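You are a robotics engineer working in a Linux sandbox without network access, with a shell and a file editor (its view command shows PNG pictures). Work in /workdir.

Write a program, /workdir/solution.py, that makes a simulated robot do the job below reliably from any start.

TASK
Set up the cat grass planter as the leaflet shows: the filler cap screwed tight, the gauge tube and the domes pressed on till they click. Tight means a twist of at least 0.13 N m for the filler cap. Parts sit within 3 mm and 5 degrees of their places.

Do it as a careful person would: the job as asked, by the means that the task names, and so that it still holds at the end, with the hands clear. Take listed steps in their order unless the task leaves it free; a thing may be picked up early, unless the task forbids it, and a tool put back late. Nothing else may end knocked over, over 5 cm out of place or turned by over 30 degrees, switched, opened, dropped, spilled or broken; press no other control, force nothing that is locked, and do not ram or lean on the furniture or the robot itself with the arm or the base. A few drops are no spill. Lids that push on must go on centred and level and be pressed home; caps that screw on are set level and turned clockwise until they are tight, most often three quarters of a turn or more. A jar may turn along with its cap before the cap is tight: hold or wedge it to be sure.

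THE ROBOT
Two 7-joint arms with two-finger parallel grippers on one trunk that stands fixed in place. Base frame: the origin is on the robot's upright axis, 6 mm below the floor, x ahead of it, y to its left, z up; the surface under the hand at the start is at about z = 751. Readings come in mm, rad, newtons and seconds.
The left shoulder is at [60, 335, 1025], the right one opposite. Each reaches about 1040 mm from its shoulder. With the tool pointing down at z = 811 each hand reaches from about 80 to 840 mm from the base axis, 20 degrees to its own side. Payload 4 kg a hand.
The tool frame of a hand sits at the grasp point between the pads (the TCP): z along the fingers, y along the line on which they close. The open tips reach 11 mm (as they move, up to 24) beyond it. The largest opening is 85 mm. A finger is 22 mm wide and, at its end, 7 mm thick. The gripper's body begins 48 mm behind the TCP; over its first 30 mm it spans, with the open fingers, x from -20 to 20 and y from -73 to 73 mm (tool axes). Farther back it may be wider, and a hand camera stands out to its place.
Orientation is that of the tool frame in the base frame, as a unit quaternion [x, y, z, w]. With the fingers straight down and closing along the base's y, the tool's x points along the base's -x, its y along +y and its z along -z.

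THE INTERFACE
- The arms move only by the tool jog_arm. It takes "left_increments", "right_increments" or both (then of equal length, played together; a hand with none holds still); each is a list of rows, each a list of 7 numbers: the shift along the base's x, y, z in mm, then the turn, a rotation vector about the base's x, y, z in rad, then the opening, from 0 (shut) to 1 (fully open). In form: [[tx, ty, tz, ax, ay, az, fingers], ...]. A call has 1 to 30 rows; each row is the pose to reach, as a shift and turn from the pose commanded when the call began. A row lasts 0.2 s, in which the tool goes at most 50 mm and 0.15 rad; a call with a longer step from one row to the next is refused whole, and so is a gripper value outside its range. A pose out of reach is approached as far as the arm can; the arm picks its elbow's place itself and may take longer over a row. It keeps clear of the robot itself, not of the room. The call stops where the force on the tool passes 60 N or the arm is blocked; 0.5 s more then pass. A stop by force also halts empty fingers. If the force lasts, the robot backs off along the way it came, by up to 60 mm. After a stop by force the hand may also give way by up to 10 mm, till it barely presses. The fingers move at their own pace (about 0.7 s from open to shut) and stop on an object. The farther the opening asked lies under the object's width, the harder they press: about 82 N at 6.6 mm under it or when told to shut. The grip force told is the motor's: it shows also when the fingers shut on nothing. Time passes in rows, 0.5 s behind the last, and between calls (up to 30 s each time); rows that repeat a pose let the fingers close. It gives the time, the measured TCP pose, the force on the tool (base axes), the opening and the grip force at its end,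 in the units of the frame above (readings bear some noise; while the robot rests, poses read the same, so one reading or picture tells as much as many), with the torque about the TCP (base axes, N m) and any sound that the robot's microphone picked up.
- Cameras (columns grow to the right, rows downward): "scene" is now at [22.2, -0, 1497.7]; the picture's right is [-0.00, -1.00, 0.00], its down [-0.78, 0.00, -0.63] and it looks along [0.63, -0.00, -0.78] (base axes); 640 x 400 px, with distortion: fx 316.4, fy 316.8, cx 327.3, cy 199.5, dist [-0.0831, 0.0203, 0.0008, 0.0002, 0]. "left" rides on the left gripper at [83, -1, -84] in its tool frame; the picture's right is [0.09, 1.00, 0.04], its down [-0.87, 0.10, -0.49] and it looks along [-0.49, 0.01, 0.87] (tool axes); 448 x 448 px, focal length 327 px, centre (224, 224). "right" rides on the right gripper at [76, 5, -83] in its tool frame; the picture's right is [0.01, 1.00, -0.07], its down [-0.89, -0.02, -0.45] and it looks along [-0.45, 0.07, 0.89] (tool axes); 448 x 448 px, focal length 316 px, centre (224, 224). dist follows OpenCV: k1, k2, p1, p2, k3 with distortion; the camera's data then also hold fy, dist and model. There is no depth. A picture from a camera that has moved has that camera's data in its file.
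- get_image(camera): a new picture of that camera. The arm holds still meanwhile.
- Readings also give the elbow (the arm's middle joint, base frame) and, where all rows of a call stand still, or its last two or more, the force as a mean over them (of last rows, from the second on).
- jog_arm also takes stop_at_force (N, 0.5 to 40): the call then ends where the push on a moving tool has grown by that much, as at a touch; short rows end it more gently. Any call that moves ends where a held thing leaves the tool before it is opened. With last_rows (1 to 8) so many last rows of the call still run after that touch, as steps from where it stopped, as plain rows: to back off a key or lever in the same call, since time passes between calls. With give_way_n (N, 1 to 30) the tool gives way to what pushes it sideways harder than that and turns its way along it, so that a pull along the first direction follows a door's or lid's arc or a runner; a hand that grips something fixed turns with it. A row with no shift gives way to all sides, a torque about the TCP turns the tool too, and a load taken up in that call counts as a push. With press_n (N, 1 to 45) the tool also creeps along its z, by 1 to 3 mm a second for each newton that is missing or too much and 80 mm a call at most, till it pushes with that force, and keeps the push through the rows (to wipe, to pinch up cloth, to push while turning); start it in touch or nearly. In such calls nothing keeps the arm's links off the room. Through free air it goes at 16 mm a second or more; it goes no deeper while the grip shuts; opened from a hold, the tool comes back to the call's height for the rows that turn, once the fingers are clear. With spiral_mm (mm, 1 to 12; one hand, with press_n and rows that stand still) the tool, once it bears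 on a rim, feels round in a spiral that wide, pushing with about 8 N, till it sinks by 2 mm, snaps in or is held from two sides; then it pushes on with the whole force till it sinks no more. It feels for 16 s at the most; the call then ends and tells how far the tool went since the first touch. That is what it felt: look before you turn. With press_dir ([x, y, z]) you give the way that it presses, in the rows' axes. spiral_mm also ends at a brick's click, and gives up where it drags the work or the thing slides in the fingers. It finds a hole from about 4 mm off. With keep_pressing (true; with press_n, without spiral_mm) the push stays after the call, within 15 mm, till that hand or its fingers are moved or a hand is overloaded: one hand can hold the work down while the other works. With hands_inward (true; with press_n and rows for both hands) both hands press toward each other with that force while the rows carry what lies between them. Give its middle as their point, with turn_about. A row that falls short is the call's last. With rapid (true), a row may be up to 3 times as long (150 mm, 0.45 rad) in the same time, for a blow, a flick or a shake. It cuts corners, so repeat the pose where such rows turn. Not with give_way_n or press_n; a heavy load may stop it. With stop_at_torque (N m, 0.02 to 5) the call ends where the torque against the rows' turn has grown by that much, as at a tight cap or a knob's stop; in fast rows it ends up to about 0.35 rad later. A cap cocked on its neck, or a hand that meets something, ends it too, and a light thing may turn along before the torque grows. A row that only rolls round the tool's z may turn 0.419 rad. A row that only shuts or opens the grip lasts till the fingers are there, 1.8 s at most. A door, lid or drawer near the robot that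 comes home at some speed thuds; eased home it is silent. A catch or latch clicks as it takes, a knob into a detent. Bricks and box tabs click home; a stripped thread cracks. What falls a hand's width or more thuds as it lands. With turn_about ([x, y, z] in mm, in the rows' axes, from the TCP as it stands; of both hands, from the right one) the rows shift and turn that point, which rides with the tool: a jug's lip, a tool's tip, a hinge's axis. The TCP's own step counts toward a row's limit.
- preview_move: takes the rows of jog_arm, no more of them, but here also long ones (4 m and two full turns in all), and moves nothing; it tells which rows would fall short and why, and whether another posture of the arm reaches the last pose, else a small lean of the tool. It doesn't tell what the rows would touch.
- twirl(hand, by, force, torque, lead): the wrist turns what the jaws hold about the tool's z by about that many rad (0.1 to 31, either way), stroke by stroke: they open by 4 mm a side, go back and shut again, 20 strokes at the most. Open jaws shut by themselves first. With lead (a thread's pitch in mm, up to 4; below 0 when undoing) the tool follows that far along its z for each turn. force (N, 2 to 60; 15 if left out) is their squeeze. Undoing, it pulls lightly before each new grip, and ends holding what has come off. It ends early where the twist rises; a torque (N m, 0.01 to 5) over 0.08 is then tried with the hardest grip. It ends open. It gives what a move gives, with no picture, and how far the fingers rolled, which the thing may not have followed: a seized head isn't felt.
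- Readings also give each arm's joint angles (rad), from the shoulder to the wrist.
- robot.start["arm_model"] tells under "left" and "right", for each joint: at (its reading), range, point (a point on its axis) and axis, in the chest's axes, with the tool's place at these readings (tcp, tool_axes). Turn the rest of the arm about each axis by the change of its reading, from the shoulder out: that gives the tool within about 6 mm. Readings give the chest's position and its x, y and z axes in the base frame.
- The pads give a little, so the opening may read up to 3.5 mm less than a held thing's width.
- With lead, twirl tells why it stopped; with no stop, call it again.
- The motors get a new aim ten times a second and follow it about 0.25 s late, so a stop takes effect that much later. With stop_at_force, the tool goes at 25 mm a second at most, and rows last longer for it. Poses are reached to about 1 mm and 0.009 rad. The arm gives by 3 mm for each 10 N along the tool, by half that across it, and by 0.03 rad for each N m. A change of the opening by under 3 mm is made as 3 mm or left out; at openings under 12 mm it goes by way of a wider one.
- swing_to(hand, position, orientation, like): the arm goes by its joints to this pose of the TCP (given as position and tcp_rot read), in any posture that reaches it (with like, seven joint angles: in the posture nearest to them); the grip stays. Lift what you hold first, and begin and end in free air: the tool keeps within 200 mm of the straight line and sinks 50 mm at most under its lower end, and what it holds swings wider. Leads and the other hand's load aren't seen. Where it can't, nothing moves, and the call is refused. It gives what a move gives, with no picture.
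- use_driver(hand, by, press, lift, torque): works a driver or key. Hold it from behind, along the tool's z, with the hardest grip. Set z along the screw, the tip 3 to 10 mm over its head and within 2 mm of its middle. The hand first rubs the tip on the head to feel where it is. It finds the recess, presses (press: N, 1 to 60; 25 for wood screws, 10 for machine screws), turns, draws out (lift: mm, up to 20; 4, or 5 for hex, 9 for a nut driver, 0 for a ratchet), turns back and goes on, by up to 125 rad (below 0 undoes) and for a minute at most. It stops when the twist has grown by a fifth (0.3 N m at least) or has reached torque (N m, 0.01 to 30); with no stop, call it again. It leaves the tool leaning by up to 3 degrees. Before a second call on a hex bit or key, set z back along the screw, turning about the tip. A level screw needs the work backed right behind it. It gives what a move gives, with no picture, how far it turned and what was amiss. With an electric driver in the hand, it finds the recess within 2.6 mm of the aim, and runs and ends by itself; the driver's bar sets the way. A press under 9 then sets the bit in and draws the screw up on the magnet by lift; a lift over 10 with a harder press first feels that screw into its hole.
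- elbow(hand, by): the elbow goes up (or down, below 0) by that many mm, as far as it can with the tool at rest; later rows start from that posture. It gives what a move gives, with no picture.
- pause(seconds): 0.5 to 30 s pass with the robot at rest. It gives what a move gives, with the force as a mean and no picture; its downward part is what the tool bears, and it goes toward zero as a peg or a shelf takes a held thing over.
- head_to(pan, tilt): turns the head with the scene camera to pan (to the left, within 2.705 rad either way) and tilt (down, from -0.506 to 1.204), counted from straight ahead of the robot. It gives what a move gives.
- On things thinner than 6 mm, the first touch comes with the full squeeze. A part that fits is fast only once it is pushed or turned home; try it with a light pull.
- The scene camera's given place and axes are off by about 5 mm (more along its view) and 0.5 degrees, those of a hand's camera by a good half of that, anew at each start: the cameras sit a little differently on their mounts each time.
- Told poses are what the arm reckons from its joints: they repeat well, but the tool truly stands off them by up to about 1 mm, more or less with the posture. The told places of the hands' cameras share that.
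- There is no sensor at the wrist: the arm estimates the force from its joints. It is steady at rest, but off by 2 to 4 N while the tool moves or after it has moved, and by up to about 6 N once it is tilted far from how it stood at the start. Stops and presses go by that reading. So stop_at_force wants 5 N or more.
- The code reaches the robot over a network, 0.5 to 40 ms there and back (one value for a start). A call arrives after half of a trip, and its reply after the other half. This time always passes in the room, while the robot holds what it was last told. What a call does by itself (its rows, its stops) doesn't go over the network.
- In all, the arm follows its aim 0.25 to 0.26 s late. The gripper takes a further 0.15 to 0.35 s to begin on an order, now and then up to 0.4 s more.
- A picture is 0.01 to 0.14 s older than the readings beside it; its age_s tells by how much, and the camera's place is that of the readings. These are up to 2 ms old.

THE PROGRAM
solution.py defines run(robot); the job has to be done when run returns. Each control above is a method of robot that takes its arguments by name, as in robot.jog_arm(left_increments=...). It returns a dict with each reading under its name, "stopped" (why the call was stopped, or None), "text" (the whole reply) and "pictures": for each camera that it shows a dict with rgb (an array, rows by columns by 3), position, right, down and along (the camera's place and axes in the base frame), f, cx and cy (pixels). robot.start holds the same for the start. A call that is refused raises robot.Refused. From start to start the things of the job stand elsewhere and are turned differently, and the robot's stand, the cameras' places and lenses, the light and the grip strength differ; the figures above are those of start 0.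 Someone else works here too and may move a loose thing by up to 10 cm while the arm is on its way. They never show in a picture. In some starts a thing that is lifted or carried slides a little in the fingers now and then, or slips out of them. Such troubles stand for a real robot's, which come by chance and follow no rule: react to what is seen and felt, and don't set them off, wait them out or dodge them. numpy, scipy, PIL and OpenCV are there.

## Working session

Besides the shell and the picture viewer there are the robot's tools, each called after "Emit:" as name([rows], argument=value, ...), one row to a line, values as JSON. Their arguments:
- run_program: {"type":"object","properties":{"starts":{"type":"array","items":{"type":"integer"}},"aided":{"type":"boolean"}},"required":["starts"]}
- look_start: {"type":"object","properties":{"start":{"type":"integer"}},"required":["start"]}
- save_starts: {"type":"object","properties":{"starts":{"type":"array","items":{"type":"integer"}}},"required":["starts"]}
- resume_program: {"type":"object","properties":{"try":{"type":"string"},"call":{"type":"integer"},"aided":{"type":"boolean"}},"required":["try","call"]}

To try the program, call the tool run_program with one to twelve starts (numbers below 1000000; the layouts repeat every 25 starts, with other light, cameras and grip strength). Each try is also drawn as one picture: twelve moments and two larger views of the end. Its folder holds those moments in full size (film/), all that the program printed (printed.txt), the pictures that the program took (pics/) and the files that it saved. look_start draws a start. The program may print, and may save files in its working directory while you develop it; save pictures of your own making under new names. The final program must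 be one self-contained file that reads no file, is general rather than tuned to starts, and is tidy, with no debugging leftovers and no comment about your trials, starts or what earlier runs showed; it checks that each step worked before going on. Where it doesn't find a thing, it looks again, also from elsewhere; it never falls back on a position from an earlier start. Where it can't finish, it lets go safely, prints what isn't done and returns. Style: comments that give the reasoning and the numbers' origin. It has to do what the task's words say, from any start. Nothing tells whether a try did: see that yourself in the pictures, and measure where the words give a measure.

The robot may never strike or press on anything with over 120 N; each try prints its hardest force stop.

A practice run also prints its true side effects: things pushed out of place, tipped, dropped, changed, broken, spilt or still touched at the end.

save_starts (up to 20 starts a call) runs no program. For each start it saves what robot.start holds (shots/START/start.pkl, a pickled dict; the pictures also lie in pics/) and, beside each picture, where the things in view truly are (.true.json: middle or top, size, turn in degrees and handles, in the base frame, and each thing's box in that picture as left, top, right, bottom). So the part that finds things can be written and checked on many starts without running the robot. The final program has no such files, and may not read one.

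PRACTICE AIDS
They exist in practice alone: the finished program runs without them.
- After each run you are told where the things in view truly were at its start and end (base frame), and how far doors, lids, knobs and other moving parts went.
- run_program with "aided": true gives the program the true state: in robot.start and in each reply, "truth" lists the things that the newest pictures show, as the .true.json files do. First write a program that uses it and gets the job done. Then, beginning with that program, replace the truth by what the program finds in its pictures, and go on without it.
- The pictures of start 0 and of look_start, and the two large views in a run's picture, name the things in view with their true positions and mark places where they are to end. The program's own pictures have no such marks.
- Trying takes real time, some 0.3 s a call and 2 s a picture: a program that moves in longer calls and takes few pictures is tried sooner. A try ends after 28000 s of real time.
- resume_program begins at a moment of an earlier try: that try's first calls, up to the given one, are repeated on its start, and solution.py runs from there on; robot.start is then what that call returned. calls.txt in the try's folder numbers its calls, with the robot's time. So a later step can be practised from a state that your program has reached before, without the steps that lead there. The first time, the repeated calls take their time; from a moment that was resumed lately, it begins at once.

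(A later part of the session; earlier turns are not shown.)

View /workdir/runs/037_start357/film.png

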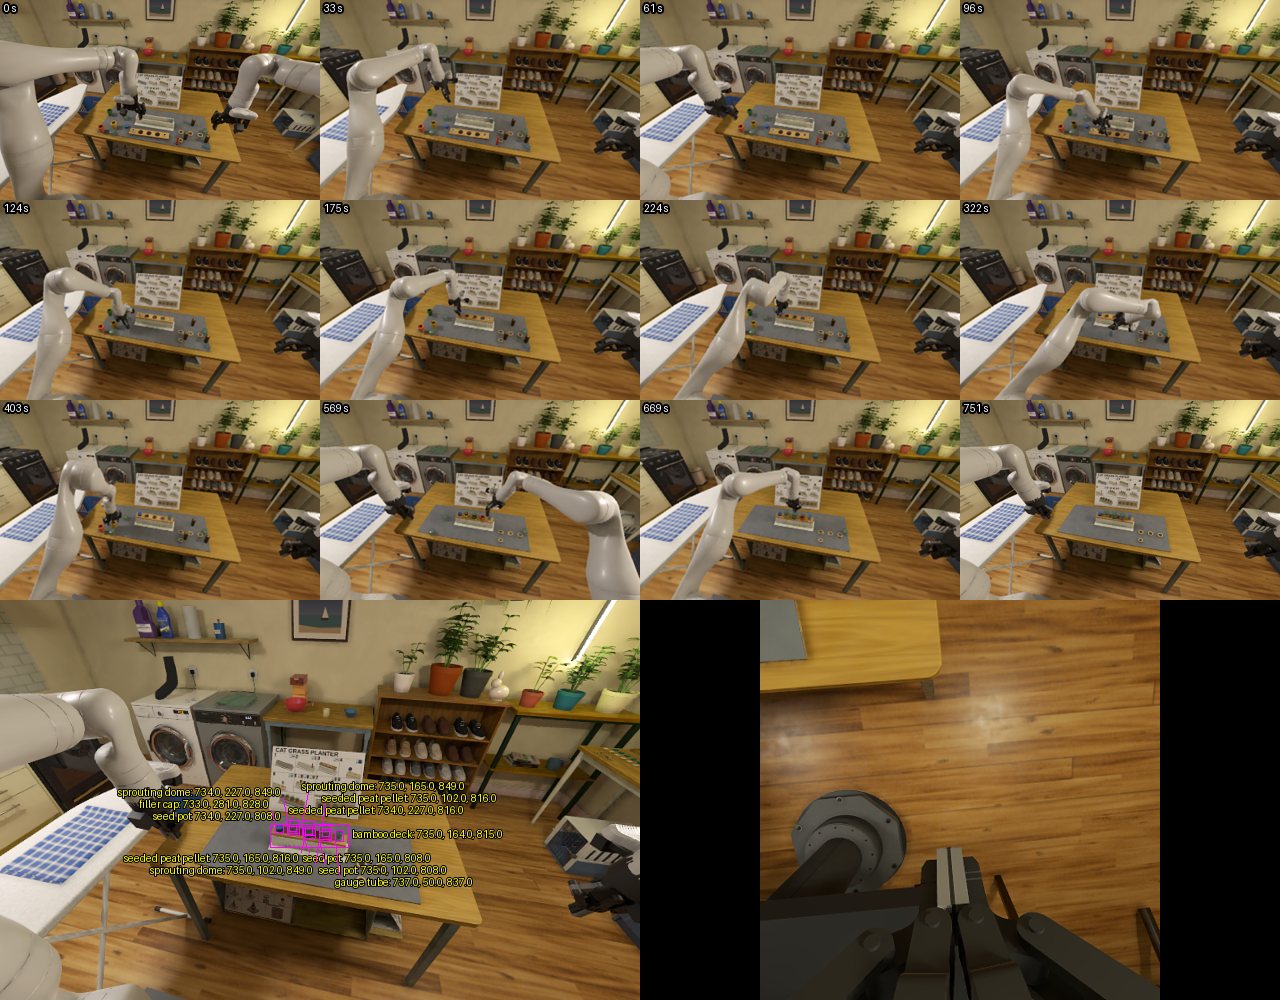

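Emit:
run_program(starts=[369,370,371,372,373,374,375,376,377,378,379,380])

```text
start 369: the program ran to its end; ended at 680 s after 332 calls; force stops 0; side effects: none; picture: runs/038_start369/film.png
truly, at the start (base frame, mm): level float middle [602.0, -148.0, 800.0], turned 133.0 degrees; bamboo deck middle [594.0, 88.0, 775.0], turned 84.0 degrees; seed pot middle [721.0, 464.0, 789.0], turned 149.0 degrees; seeded peat pellet middle [723.0, -141.0, 793.0], turned 120.0 degrees; seed pot middle [680.0, 396.0, 789.0], turned 144.0 degrees; seeded peat pellet middle [729.0, -250.0, 793.0], turned 41.0 degrees; seed pot middle [577.0, 310.0, 789.0], turned -121.0 degrees; seeded peat pellet middle [689.0, -169.0, 793.0], turned -7.0 degrees; filler cap middle [752.0, 334.0, 769.0], turned 104.0 degrees; gauge tube middle [590.0, -299.0, 773.0], turned 146.0 degrees; sprouting dome middle [552.0, 400.0, 777.0], turned -164.0 degrees; sprouting dome middle [598.0, 474.0, 777.0], turned 57.0 degrees; sprouting dome middle [561.0, -233.0, 777.0], turned 97.0 degrees; grass trough middle [709.0, 94.0, 791.0], turned -92.0 degrees; planter work board middle [709.0, 94.0, 762.0], turned -92.0 degrees
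truly, at the end (base frame, mm): bamboo deck middle [711.0, 94.0, 830.0], turned -92.0 degrees; seed pot middle [714.0, 157.0, 823.0], turned 84.0 degrees; seeded peat pellet middle [714.0, 156.0, 831.0], turned 90.0 degrees; seed pot middle [711.0, 94.0, 823.0], turned 100.0 degrees; seeded peat pellet middle [707.0, 32.0, 831.0], turned 116.0 degrees; seed pot middle [708.0, 32.0, 823.0], turned 118.0 degrees; seeded peat pellet middle [710.0, 94.0, 831.0], turned -6.0 degrees; filler cap middle [715.0, 211.0, 843.0], turned 89.0 degrees; gauge tube middle [707.0, -20.0, 852.0], turned -178.0 degrees; sprouting dome middle [708.0, 32.0, 864.0], turned 135.0 degrees; sprouting dome middle [711.0, 94.0, 864.0], turned 58.0 degrees; sprouting dome middle [714.0, 157.0, 864.0], turned 127.0 degrees
The planter is set up.

start 370: the program ran to its end; ended at 914 s after 431 calls; force stops 0; side effects: none; picture: runs/038_start370/film.png
truly, at the start (base frame, mm): level float middle [719.0, -304.0, 788.0], turned -69.0 degrees; bamboo deck middle [576.0, -124.0, 763.0], turned 90.0 degrees; seed pot middle [722.0, 112.0, 778.0], turned -128.0 degrees; seeded peat pellet middle [717.0, -381.0, 782.0], turned -162.0 degrees; seed pot middle [701.0, 269.0, 778.0], turned 25.0 degrees; seeded peat pellet middle [606.0, -488.0, 782.0], turned 25.0 degrees; seed pot middle [791.0, 211.0, 778.0], turned 149.0 degrees; seeded peat pellet middle [533.0, -518.0, 774.0], turned 60.0 degrees; filler cap middle [553.0, 101.0, 755.0], turned -78.0 degrees; gauge tube middle [680.0, -509.0, 761.0], turned 76.0 degrees; sprouting dome middle [573.0, 165.0, 766.0], turned -84.0 degrees; sprouting dome middle [596.0, 315.0, 763.0], turned -62.0 degrees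; sprouting dome middle [526.0, -434.0, 766.0], turned -78.0 degrees; grass trough middle [706.0, -114.0, 779.0], turned -97.0 degrees; planter work board middle [706.0, -114.0, 750.0], turned -97.0 degrees
truly, at the end (base frame, mm): bamboo deck middle [709.0, -113.0, 818.0], turned -97.0 degrees; seed pot middle [716.0, -52.0, 812.0], turned -126.0 degrees; seeded peat pellet middle [715.0, -51.0, 820.0], turned -157.0 degrees; seed pot middle [709.0, -113.0, 812.0], turned -81.0 degrees; seeded peat pellet middle [710.0, -113.0, 820.0], turned 86.0 degrees; seed pot middle [701.0, -174.0, 812.0], turned 134.0 degrees; seeded peat pellet middle [702.0, -173.0, 820.0], turned -165.0 degrees; filler cap middle [724.0, 3.0, 831.0], turned -145.0 degrees; gauge tube middle [694.0, -226.0, 841.0], turned 123.0 degrees; sprouting dome middle [709.0, -113.0, 853.0], turned 156.0 degrees; sprouting dome middle [701.0, -174.0, 853.0], turned -159.0 degrees; sprouting dome middle [716.0, -52.0, 853.0], turned 42.0 degrees; tea towel middle [549.0, 689.0, 878.0], its own corners [[398.0, 823.0, 876.0], [400.0, 818.0, 877.0], [406.0, 819.0, 879.0], [411.0, 818.0, 881.0]], 27% lying open; ironing board middle [450.0, 700.0, 434.0], turned -7.0 degrees
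The planter is set up.

start 371: the program ran to its end; ended at 673 s after 325 calls; force stops 0; side effects: none; picture: runs/038_start371/film.png
truly, at the start (base frame, mm): level float middle [514.0, 26.0, 802.0], turned -70.0 degrees; bamboo deck middle [505.0, 245.0, 777.0], turned 103.0 degrees; seed pot middle [605.0, 521.0, 791.0], turned 167.0 degrees; seeded peat pellet middle [660.0, 31.0, 795.0], turned 140.0 degrees; seed pot middle [501.0, 639.0, 791.0], turned 97.0 degrees; seeded peat pellet middle [691.0, -3.0, 795.0], turned -147.0 degrees; seed pot middle [456.0, 430.0, 791.0], turned -107.0 degrees; seeded peat pellet middle [630.0, -74.0, 795.0], turned 112.0 degrees; filler cap middle [612.0, 602.0, 771.0], turned -106.0 degrees; gauge tube middle [706.0, -110.0, 775.0], turned 164.0 degrees; sprouting dome middle [553.0, 468.0, 779.0], turned 75.0 degrees; sprouting dome middle [459.0, 583.0, 779.0], turned -52.0 degrees; sprouting dome middle [566.0, -24.0, 779.0], turned 57.0 degrees; grass trough middle [645.0, 256.0, 793.0], turned -80.0 degrees; planter work board middle [645.0, 256.0, 764.0], turned -80.0 degrees
truly, at the end (base frame, mm): level float middle [664.0, 144.0, 810.0], turned -85.0 degrees; bamboo deck middle [646.0, 257.0, 832.0], turned -80.0 degrees; seed pot middle [636.0, 318.0, 825.0], turned 123.0 degrees; seeded peat pellet middle [636.0, 319.0, 833.0], turned 168.0 degrees; seed pot middle [645.0, 258.0, 825.0], turned 67.0 degrees; seeded peat pellet middle [645.0, 258.0, 833.0], turned -162.0 degrees; seed pot middle [657.0, 197.0, 825.0], turned 103.0 degrees; seeded peat pellet middle [656.0, 197.0, 833.0], turned 87.0 degrees; filler cap middle [627.0, 372.0, 845.0], turned -152.0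 degrees; gauge tube middle [665.0, 145.0, 855.0], turned 67.0 degrees; sprouting dome middle [645.0, 258.0, 867.0], turned 15.0 degrees; sprouting dome middle [657.0, 197.0, 867.0], turned -124.0 degrees; sprouting dome middle [636.0, 318.0, 867.0], turned 101.0 degrees; grass trough middle [646.0, 256.0, 793.0], turned -80.0 degrees; planter work board middle [645.0, 256.0, 764.0], turned -80.0 degrees
The planter is set up.

start 372: the program ran to its end; ended at 664 s after 321 calls; force stops 0; side effects: none; picture: runs/038_start372/film.png
truly, at the start (base frame, mm): level float middle [552.0, -28.0, 786.0], turned 9.0 degrees; bamboo deck middle [525.0, 184.0, 761.0], turned -86.0 degrees; seed pot middle [520.0, 456.0, 775.0], turned 55.0 degrees; seeded peat pellet middle [611.0, -62.0, 779.0], turned -105.0 degrees; seed pot middle [465.0, 439.0, 775.0], turned -150.0 degrees; seeded peat pellet middle [613.0, -109.0, 779.0], turned -99.0 degrees; seed pot middle [632.0, 445.0, 775.0], turned 35.0 degrees; seeded peat pellet middle [570.0, -145.0, 779.0], turned -44.0 degrees; filler cap middle [512.0, 371.0, 755.0], turned -9.0 degrees; gauge tube middle [646.0, -230.0, 759.0], turned 47.0 degrees; sprouting dome middle [625.0, 511.0, 763.0], turned 173.0 degrees; sprouting dome middle [473.0, 510.0, 763.0], turned -116.0 degrees; sprouting dome middle [764.0, -183.0, 763.0], turned 28.0 degrees; grass trough middle [661.0, 164.0, 777.0], turned -82.0 degrees; planter work board middle [661.0, 164.0, 748.0], turned -82.0 degrees
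truly, at the end (base frame, mm): level float middle [678.0, 51.0, 794.0], turned 8.0 degrees; bamboo deck middle [663.0, 164.0, 816.0], turned -82.0 degrees; seed pot middle [655.0, 226.0, 809.0], turned -6.0 degrees; seeded peat pellet middle [656.0, 226.0, 817.0], turned -76.0 degrees; seed pot middle [664.0, 164.0, 809.0], turned -135.0 degrees; seeded peat pellet middle [670.0, 103.0, 817.0], turned -84.0 degrees; seed pot middle [671.0, 103.0, 809.0], turned 5.0 degrees; seeded peat pellet middle [665.0, 165.0, 817.0], turned -15.0 degrees; filler cap middle [647.0, 280.0, 829.0], turned 96.0 degrees; gauge tube middle [679.0, 51.0, 838.0], turned 119.0 degrees; sprouting dome middle [655.0, 226.0, 850.0], turned 98.0 degrees; sprouting dome middle [671.0, 103.0, 850.0], turned 79.0 degrees; sprouting dome middle [664.0, 164.0, 850.0], turned 27.0 degrees
The planter is set up.

start 373: the program ran to its end; ended at 781 s after 366 calls; force stops 0; side effects: none; picture: runs/038_start373/film.png
truly, at the start (base frame, mm): level float middle [506.0, -102.0, 790.0], turned -38.0 degrees; bamboo deck middle [540.0, 66.0, 765.0], turned 93.0 degrees; seed pot middle [597.0, 315.0, 779.0], turned -123.0 degrees; seeded peat pellet middle [664.0, -182.0, 783.0], turned -98.0 degrees; seed pot middle [694.0, 425.0, 779.0], turned 68.0 degrees; seeded peat pellet middle [660.0, -255.0, 783.0], turned 170.0 degrees; seed pot middle [704.0, 329.0, 779.0], turned -87.0 degrees; seeded peat pellet middle [549.0, -208.0, 783.0], turned -115.0 degrees; filler cap middle [530.0, 431.0, 759.0], turned 98.0 degrees; gauge tube middle [660.0, -304.0, 763.0], turned -51.0 degrees; sprouting dome middle [521.0, 323.0, 767.0], turned -90.0 degrees; sprouting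 dome middle [657.0, 503.0, 764.0], turned 2.0 degrees; sprouting dome middle [584.0, -310.0, 767.0], turned -58.0 degrees; grass trough middle [661.0, 75.0, 781.0], turned -92.0 degrees; planter work board middle [661.0, 75.0, 752.0], turned -92.0 degrees
truly, at the end (base frame, mm): bamboo deck middle [662.0, 75.0, 820.0], turned -92.0 degrees; seed pot middle [665.0, 136.0, 813.0], turned -169.0 degrees; seeded peat pellet middle [662.0, 75.0, 821.0], turned -40.0 degrees; seed pot middle [662.0, 75.0, 813.0], turned 9.0 degrees; seeded peat pellet middle [660.0, 13.0, 821.0], turned -159.0 degrees; seed pot middle [660.0, 13.0, 813.0], turned -131.0 degrees; seeded peat pellet middle [664.0, 136.0, 821.0], turned -55.0 degrees; filler cap middle [666.0, 192.0, 833.0], turned -22.0 degrees; gauge tube middle [659.0, -39.0, 843.0], turned 118.0 degrees; sprouting dome middle [662.0, 75.0, 855.0], turned -61.0 degrees; sprouting dome middle [660.0, 13.0, 855.0], turned -54.0 degrees; sprouting dome middle [665.0, 136.0, 855.0], turned 77.0 degrees
The planter is set up.

start 374: the program ran to its end; ended at 699 s after 335 calls; force stops 0; side effects: none; picture: runs/038_start374/film.png
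truly, at the start (base frame, mm): level float middle [517.0, -3.0, 790.0], turned 65.0 degrees; bamboo deck middle [501.0, 262.0, 765.0], turned -64.0 degrees; seed pot middle [524.0, 639.0, 780.0], turned -143.0 degrees; seeded peat pellet middle [590.0, 41.0, 784.0], turned 60.0 degrees; seed pot middle [602.0, 490.0, 780.0], turned 12.0 degrees; seeded peat pellet middle [553.0, -37.0, 784.0], turned -172.0 degrees; seed pot middle [585.0, 677.0, 780.0], turned 46.0 degrees; seeded peat pellet middle [559.0, -99.0, 784.0], turned 87.0 degrees; filler cap middle [462.0, 602.0, 759.0], turned -106.0 degrees; gauge tube middle [669.0, -3.0, 763.0], turned -92.0 degrees; sprouting dome middle [604.0, 618.0, 768.0], turned 123.0 degrees; sprouting dome middle [465.0, 534.0, 768.0], turned 52.0 degrees; sprouting dome middle [751.0, -100.0, 768.0], turned 11.0 degrees; grass trough middle [637.0, 279.0, 781.0], turned -81.0 degrees; planter work board middle [637.0, 279.0, 752.0], turned -81.0 degrees
truly, at the end (base frame, mm): level float middle [657.0, 166.0, 798.0], turned 95.0 degrees; bamboo deck middle [639.0, 280.0, 820.0], turned -81.0 degrees; seed pot middle [630.0, 341.0, 814.0], turned 97.0 degrees; seeded peat pellet middle [630.0, 342.0, 822.0], turned 91.0 degrees; seed pot middle [639.0, 278.0, 814.0], turned -86.0 degrees; seeded peat pellet middle [648.0, 218.0, 822.0], turned -172.0 degrees; seed pot middle [648.0, 218.0, 814.0], turned -29.0 degrees; seeded peat pellet middle [639.0, 278.0, 822.0], turned 133.0 degrees; filler cap middle [621.0, 395.0, 833.0], turned -151.0 degrees; gauge tube middle [657.0, 167.0, 843.0], turned -80.0 degrees; sprouting dome middle [630.0, 341.0, 855.0], turned 78.0 degrees; sprouting dome middle [639.0, 278.0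, 855.0], turned 67.0 degrees; sprouting dome middle [648.0, 218.0, 855.0], turned 102.0 degrees; grass trough middle [639.0, 279.0, 781.0], turned -81.0 degrees; planter work board middle [638.0, 279.0, 752.0], turned -81.0 degrees
The planter is set up.

start 375: the program ran to its end; ended at 794 s after 383 calls; force stops 0; side effects: none; picture: runs/038_start375/film.png
truly, at the start (base frame, mm): level float middle [497.0, 163.0, 799.0], turned 62.0 degrees; bamboo deck middle [534.0, 10.0, 774.0], turned -88.0 degrees; seed pot middle [521.0, 217.0, 789.0], turned 97.0 degrees; seeded peat pellet middle [677.0, -172.0, 793.0], turned -107.0 degrees; seed pot middle [678.0, 333.0, 789.0], turned -117.0 degrees; seeded peat pellet middle [658.0, -295.0, 793.0], turned -20.0 degrees; seed pot middle [533.0, 302.0, 789.0], turned -82.0 degrees; seeded peat pellet middle [539.0, -324.0, 793.0], turned -22.0 degrees; filler cap middle [575.0, 328.0, 768.0], turned -110.0 degrees; gauge tube middle [665.0, -227.0, 772.0], turned 173.0 degrees; sprouting dome middle [711.0, 409.0, 777.0], turned 106.0 degrees; sprouting dome middle [529.0, 426.0, 777.0], turned -38.0 degrees; sprouting dome middle [646.0, -362.0, 777.0], turned 150.0 degrees; grass trough middle [660.0, 32.0, 790.0], turned -92.0 degrees; planter work board middle [660.0, 32.0, 761.0], turned -92.0 degrees
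truly, at the end (base frame, mm): level float middle [656.0, -81.0, 807.0], turned 117.0 degrees; bamboo deck middle [662.0, 33.0, 829.0], turned -92.0 degrees; seed pot middle [665.0, 95.0, 823.0], turned 79.0 degrees; seeded peat pellet middle [665.0, 95.0, 831.0], turned -47.0 degrees; seed pot middle [663.0, 33.0, 823.0], turned -168.0 degrees; seeded peat pellet middle [663.0, 33.0, 831.0], turned 52.0 degrees; seed pot middle [661.0, -29.0, 823.0], turned 27.0 degrees; seeded peat pellet middle [661.0, -29.0, 831.0], turned -35.0 degrees; filler cap middle [666.0, 150.0, 842.0], turned -155.0 degrees; gauge tube middle [658.0, -81.0, 852.0], turned -152.0 degrees; sprouting dome middle [665.0, 95.0, 864.0], turned 90.0 degrees; sprouting dome middle [661.0, -29.0, 864.0], turned 174.0 degrees; sprouting dome middle [663.0, 33.0, 864.0], turned 165.0 degrees; tea towel middle [431.0, 818.0, 889.0], its own corners [[269.0, 937.0, 887.0], [270.0, 933.0, 888.0], [277.0, 934.0, 890.0], [282.0, 934.0, 892.0]], 27% lying open
The planter is set up.

start 376: the program ran to its end; ended at 919 s after 444 calls; force stops 0; side effects: none; picture: runs/038_start376/film.png
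truly, at the start (base frame, mm): level float middle [508.0, -164.0, 800.0], turned -125.0 degrees; bamboo deck middle [586.0, 47.0, 775.0], turned -112.0 degrees; seed pot middle [678.0, 216.0, 789.0], turned 85.0 degrees; seeded peat pellet middle [693.0, -251.0, 793.0], turned -14.0 degrees; seed pot middle [754.0, 367.0, 789.0], turned -92.0 degrees; seeded peat pellet middle [679.0, -366.0, 793.0], turned -6.0 degrees; seed pot middle [683.0, 297.0, 789.0], turned 108.0 degrees; seeded peat pellet middle [557.0, -267.0, 793.0], turned 39.0 degrees; filler cap middle [592.0, 300.0, 769.0], turned -118.0 degrees; gauge tube middle [554.0, -366.0, 773.0], turned 72.0 degrees; sprouting dome middle [777.0, 278.0, 777.0], turned -4.0 degrees; sprouting dome middle [626.0, 412.0, 777.0], turned 51.0 degrees; sprouting dome middle [480.0, -361.0, 777.0], turned 165.0 degrees; grass trough middle [701.0, 3.0, 791.0], turned -101.0 degrees; planter work board middle [701.0, 3.0, 762.0], turned -101.0 degrees
truly, at the end (base frame, mm): bamboo deck middle [702.0, 4.0, 830.0], turned -102.0 degrees; seed pot middle [715.0, 65.0, 823.0], turned -4.0 degrees; seeded peat pellet middle [714.0, 65.0, 831.0], turned -13.0 degrees; seed pot middle [702.0, 4.0, 823.0], turned -171.0 degrees; seeded peat pellet middle [702.0, 4.0, 831.0], turned 70.0 degrees; seed pot middle [689.0, -57.0, 823.0], turned 1.0 degrees; seeded peat pellet middle [690.0, -58.0, 831.0], turned 10.0 degrees; filler cap middle [726.0, 118.0, 843.0], turned 167.0 degrees; gauge tube middle [678.0, -108.0, 852.0], turned -117.0 degrees; sprouting dome middle [715.0, 65.0, 864.0], turned 11.0 degrees; sprouting dome middle [702.0, 4.0, 864.0], turned -84.0 degrees; sprouting dome middle [689.0, -57.0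, 864.0], turned 82.0 degrees
green pot: it slipped out of the fingers
dome on the green pot: it slipped out of the fingers
The planter is set up.

start 377: the program ran to its end; ended at 711 s after 347 calls; force stops 0; side effects: none; picture: runs/038_start377/film.png
truly, at the start (base frame, mm): level float middle [718.0, -228.0, 789.0], turned -103.0 degrees; bamboo deck middle [567.0, 15.0, 764.0], turned 95.0 degrees; seed pot middle [614.0, 228.0, 778.0], turned -112.0 degrees; seeded peat pellet middle [584.0, -175.0, 782.0], turned -72.0 degrees; seed pot middle [707.0, 209.0, 778.0], turned 64.0 degrees; seeded peat pellet middle [603.0, -428.0, 774.0], turned -42.0 degrees; seed pot middle [648.0, 395.0, 778.0], turned -93.0 degrees; seeded peat pellet middle [748.0, -379.0, 782.0], turned -43.0 degrees; filler cap middle [557.0, 211.0, 758.0], turned -163.0 degrees; gauge tube middle [608.0, -364.0, 762.0], turned -171.0 degrees; sprouting dome middle [559.0, 312.0, 766.0], turned 143.0 degrees; sprouting dome middle [540.0, 404.0, 766.0], turned 39.0 degrees; sprouting dome middle [550.0, -339.0, 766.0], turned -180.0 degrees; grass trough middle [697.0, 2.0, 780.0], turned -89.0 degrees
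truly, at the end (base frame, mm): bamboo deck middle [699.0, 1.0, 819.0], turned -89.0 degrees; seed pot middle [698.0, 63.0, 812.0], turned 172.0 degrees; seeded peat pellet middle [697.0, 63.0, 820.0], turned -56.0 degrees; seed pot middle [699.0, 1.0, 812.0], turned 79.0 degrees; seeded peat pellet middle [701.0, -60.0, 820.0], turned 62.0 degrees; seed pot middle [701.0, -60.0, 812.0], turned 161.0 degrees; seeded peat pellet middle [698.0, 2.0, 820.0], turned 16.0 degrees; filler cap middle [696.0, 118.0, 832.0], turned -163.0 degrees; gauge tube middle [701.0, -113.0, 841.0], turned 115.0 degrees; sprouting dome middle [698.0, 63.0, 853.0], turned 38.0 degrees; sprouting dome middle [701.0, -60.0, 853.0], turned -8.0 degrees; sprouting dome middle [699.0, 1.0, 853.0], turned 150.0 degrees; tea towel middle [421.0, 772.0, 878.0], its own corners [[251.0, 882.0, 876.0], [253.0, 878.0, 878.0], [260.0, 879.0, 879.0], [265.0, 879.0, 881.0]], 27% lying open; ironing board middle [321.0, 768.0, 434.0], turned 1.0 degrees
The planter is set up.

start 378: the program ran to its end; ended at 816 s after 391 calls; force stops 0; side effects: none; picture: runs/038_start378/film.png
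truly, at the start (base frame, mm): level float middle [596.0, -46.0, 800.0], turned -9.0 degrees; bamboo deck middle [611.0, 158.0, 775.0], turned 93.0 degrees; seed pot middle [772.0, 391.0, 789.0], turned 13.0 degrees; seeded peat pellet middle [562.0, 502.0, 793.0], turned 145.0 degrees; seed pot middle [609.0, -284.0, 789.0], turned -91.0 degrees; seeded peat pellet middle [730.0, -258.0, 793.0], turned -68.0 degrees; seed pot middle [634.0, 407.0, 789.0], turned -107.0 degrees; seeded peat pellet middle [659.0, -268.0, 793.0], turned -17.0 degrees; filler cap middle [678.0, 470.0, 769.0], turned -178.0 degrees; gauge tube middle [654.0, -204.0, 773.0], turned 22.0 degrees; sprouting dome middle [684.0, 520.0, 777.0], turned -111.0 degrees; sprouting dome middle [745.0, 470.0, 777.0], turned 153.0 degrees; sprouting dome middle [819.0, -152.0, 777.0], turned 51.0 degrees
truly, at the end (base frame, mm): level float middle [760.0, 18.0, 808.0], turned -54.0 degrees; bamboo deck middle [754.0, 131.0, 830.0], turned -87.0 degrees; seed pot middle [750.0, 193.0, 823.0], turned -17.0 degrees; seeded peat pellet middle [756.0, 69.0, 831.0], turned 116.0 degrees; seed pot middle [753.0, 131.0, 823.0], turned -91.0 degrees; seeded peat pellet middle [753.0, 131.0, 831.0], turned 43.0 degrees; seed pot middle [756.0, 69.0, 823.0], turned -107.0 degrees; seeded peat pellet middle [750.0, 193.0, 831.0], turned 89.0 degrees; filler cap middle [747.0, 248.0, 843.0], turned 121.0 degrees; gauge tube middle [760.0, 18.0, 852.0], turned 134.0 degrees; sprouting dome middle [750.0, 193.0, 864.0], turned -142.0 degrees; sprouting dome middle [753.0, 131.0, 864.0], turned 62.0 degrees; sprouting dome middle [756.0, 69.0, 864.0], turned 66.0 degrees
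pellet in the orange pot: it slipped out of the fingers
The planter is set up.

start 379: the program ran to its end; ended at 675 s after 321 calls; force stops 0; side effects: none; picture: runs/038_start379/film.png
truly, at the start (base frame, mm): level float middle [610.0, 7.0, 803.0], turned -35.0 degrees; bamboo deck middle [545.0, 130.0, 778.0], turned 90.0 degrees; seed pot middle [661.0, 469.0, 792.0], turned -140.0 degrees; seeded peat pellet middle [734.0, -108.0, 796.0], turned 39.0 degrees; seed pot middle [754.0, 472.0, 792.0], turned -70.0 degrees; seeded peat pellet middle [723.0, -173.0, 796.0], turned 88.0 degrees; seed pot middle [710.0, 539.0, 792.0], turned 161.0 degrees; seeded peat pellet middle [625.0, -256.0, 796.0], turned 119.0 degrees; filler cap middle [584.0, 373.0, 772.0], turned -139.0 degrees; gauge tube middle [627.0, -171.0, 776.0], turned -159.0 degrees; sprouting dome middle [582.0, 425.0, 780.0], turned 110.0 degrees; sprouting dome middle [577.0, 531.0, 780.0], turned -68.0 degrees; sprouting dome middle [559.0, -226.0, 780.0], turned -59.0 degrees; grass trough middle [700.0, 144.0, 794.0], turned -92.0 degrees; planter work board middle [700.0, 144.0, 765.0], turned -92.0 degrees
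truly, at the end (base frame, mm): level float middle [695.0, 31.0, 811.0], turned -35.0 degrees; bamboo deck middle [701.0, 145.0, 833.0], turned -92.0 degrees; seed pot middle [704.0, 206.0, 826.0], turned 165.0 degrees; seeded peat pellet middle [703.0, 207.0, 834.0], turned 83.0 degrees; seed pot middle [702.0, 144.0, 826.0], turned -159.0 degrees; seeded peat pellet middle [701.0, 145.0, 834.0], turned 126.0 degrees; seed pot middle [699.0, 83.0, 826.0], turned 86.0 degrees; seeded peat pellet middle [699.0, 83.0, 834.0], turned -136.0 degrees; filler cap middle [706.0, 262.0, 846.0], turned 143.0 degrees; gauge tube middle [696.0, 31.0, 855.0], turned -70.0 degrees; sprouting dome middle [699.0, 83.0, 867.0], turned -28.0 degrees; sprouting dome middle [702.0, 144.0, 867.0], turned -98.0 degrees; sprouting dome middle [704.0, 206.0, 867.0], turned -42.0 degrees
The planter is set up.

start 380: the program ran to its end; ended at 747 s after 363 calls; force stops 0; side effects: none; picture: runs/038_start380/film.png
truly, at the start (base frame, mm): level float middle [573.0, -47.0, 796.0], turned -79.0 degrees; bamboo deck middle [607.0, 168.0, 771.0], turned 94.0 degrees; seed pot middle [702.0, 499.0, 785.0], turned -136.0 degrees; seeded peat pellet middle [722.0, -41.0, 789.0], turned 165.0 degrees; seeded peat pellet middle [732.0, -180.0, 789.0], turned -50.0 degrees; seed pot middle [585.0, 376.0, 785.0], turned -135.0 degrees; seeded peat pellet middle [710.0, -129.0, 789.0], turned -128.0 degrees; filler cap middle [564.0, 428.0, 765.0], turned 43.0 degrees; gauge tube middle [572.0, -228.0, 769.0], turned 102.0 degrees; sprouting dome middle [618.0, 537.0, 773.0], turned -43.0 degrees; sprouting dome middle [534.0, 515.0, 773.0], turned -108.0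 degrees; sprouting dome middle [619.0, -162.0, 773.0], turned 82.0 degrees; grass trough middle [716.0, 166.0, 787.0], turned -87.0 degrees; planter work board middle [716.0, 166.0, 758.0], turned -87.0 degrees
truly, at the end (base frame, mm): level float middle [722.0, 52.0, 804.0], turned -109.0 degrees; bamboo deck middle [717.0, 166.0, 826.0], turned -87.0 degrees; seed pot middle [714.0, 228.0, 819.0], turned 179.0 degrees; seeded peat pellet middle [714.0, 228.0, 827.0], turned 165.0 degrees; seed pot middle [717.0, 166.0, 819.0], turned -124.0 degrees; seeded peat pellet middle [720.0, 103.0, 827.0], turned 42.0 degrees; seed pot middle [720.0, 103.0, 819.0], turned -121.0 degrees; seeded peat pellet middle [716.0, 166.0, 827.0], turned -39.0 degrees; filler cap middle [711.0, 282.0, 839.0], turned 118.0 degrees; gauge tube middle [723.0, 52.0, 849.0], turned -94.0 degrees; sprouting dome middle [717.0, 166.0, 861.0], turned -73.0 degrees; sprouting dome middle [720.0, 103.0, 861.0], turned -93.0 degrees; sprouting dome middle [714.0, 228.0, 861.0], turned 95.0 degrees
The planter is set up.
```

View /workdir/runs/038_start376/film.png

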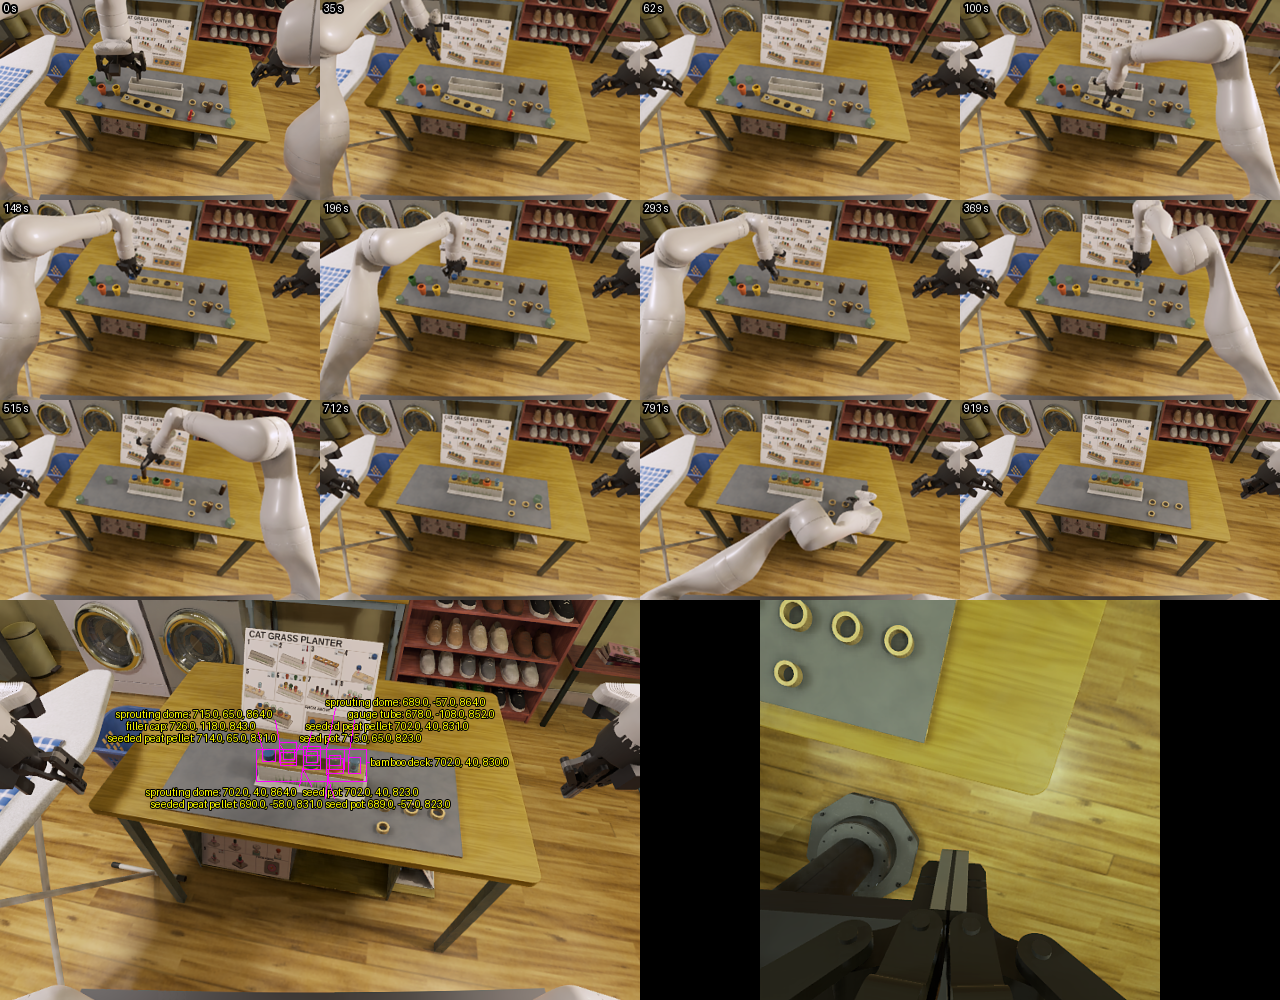

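```bash
cd /workdir && cmp solution.py runs/038_start376/solution.py && echo "final file = tried file"; grep -c "" runs/03[78]_*/printed.txt | grep -v ":1$"; grep -h -v "is set up" runs/03[78]_*/printed.txt; grep -nE "open\(|truth|pickle|imwrite|np\.load|np\.save" solution.py; grep -nE "TIGHT|stop_at_torque" solution.py
```

```text
final file = tried file
runs/037_start357/printed.txt:2
runs/037_start358/printed.txt:2
runs/038_start376/printed.txt:3
runs/038_start378/printed.txt:2
dome on the orange pot: it slipped out of the fingers
dome on the green pot: it slipped out of the fingers
green pot: it slipped out of the fingers
dome on the green pot: it slipped out of the fingers
pellet in the orange pot: it slipped out of the fingers
1803:            stopped = hand.jog(helix, stop_at_torque=0.45)
```

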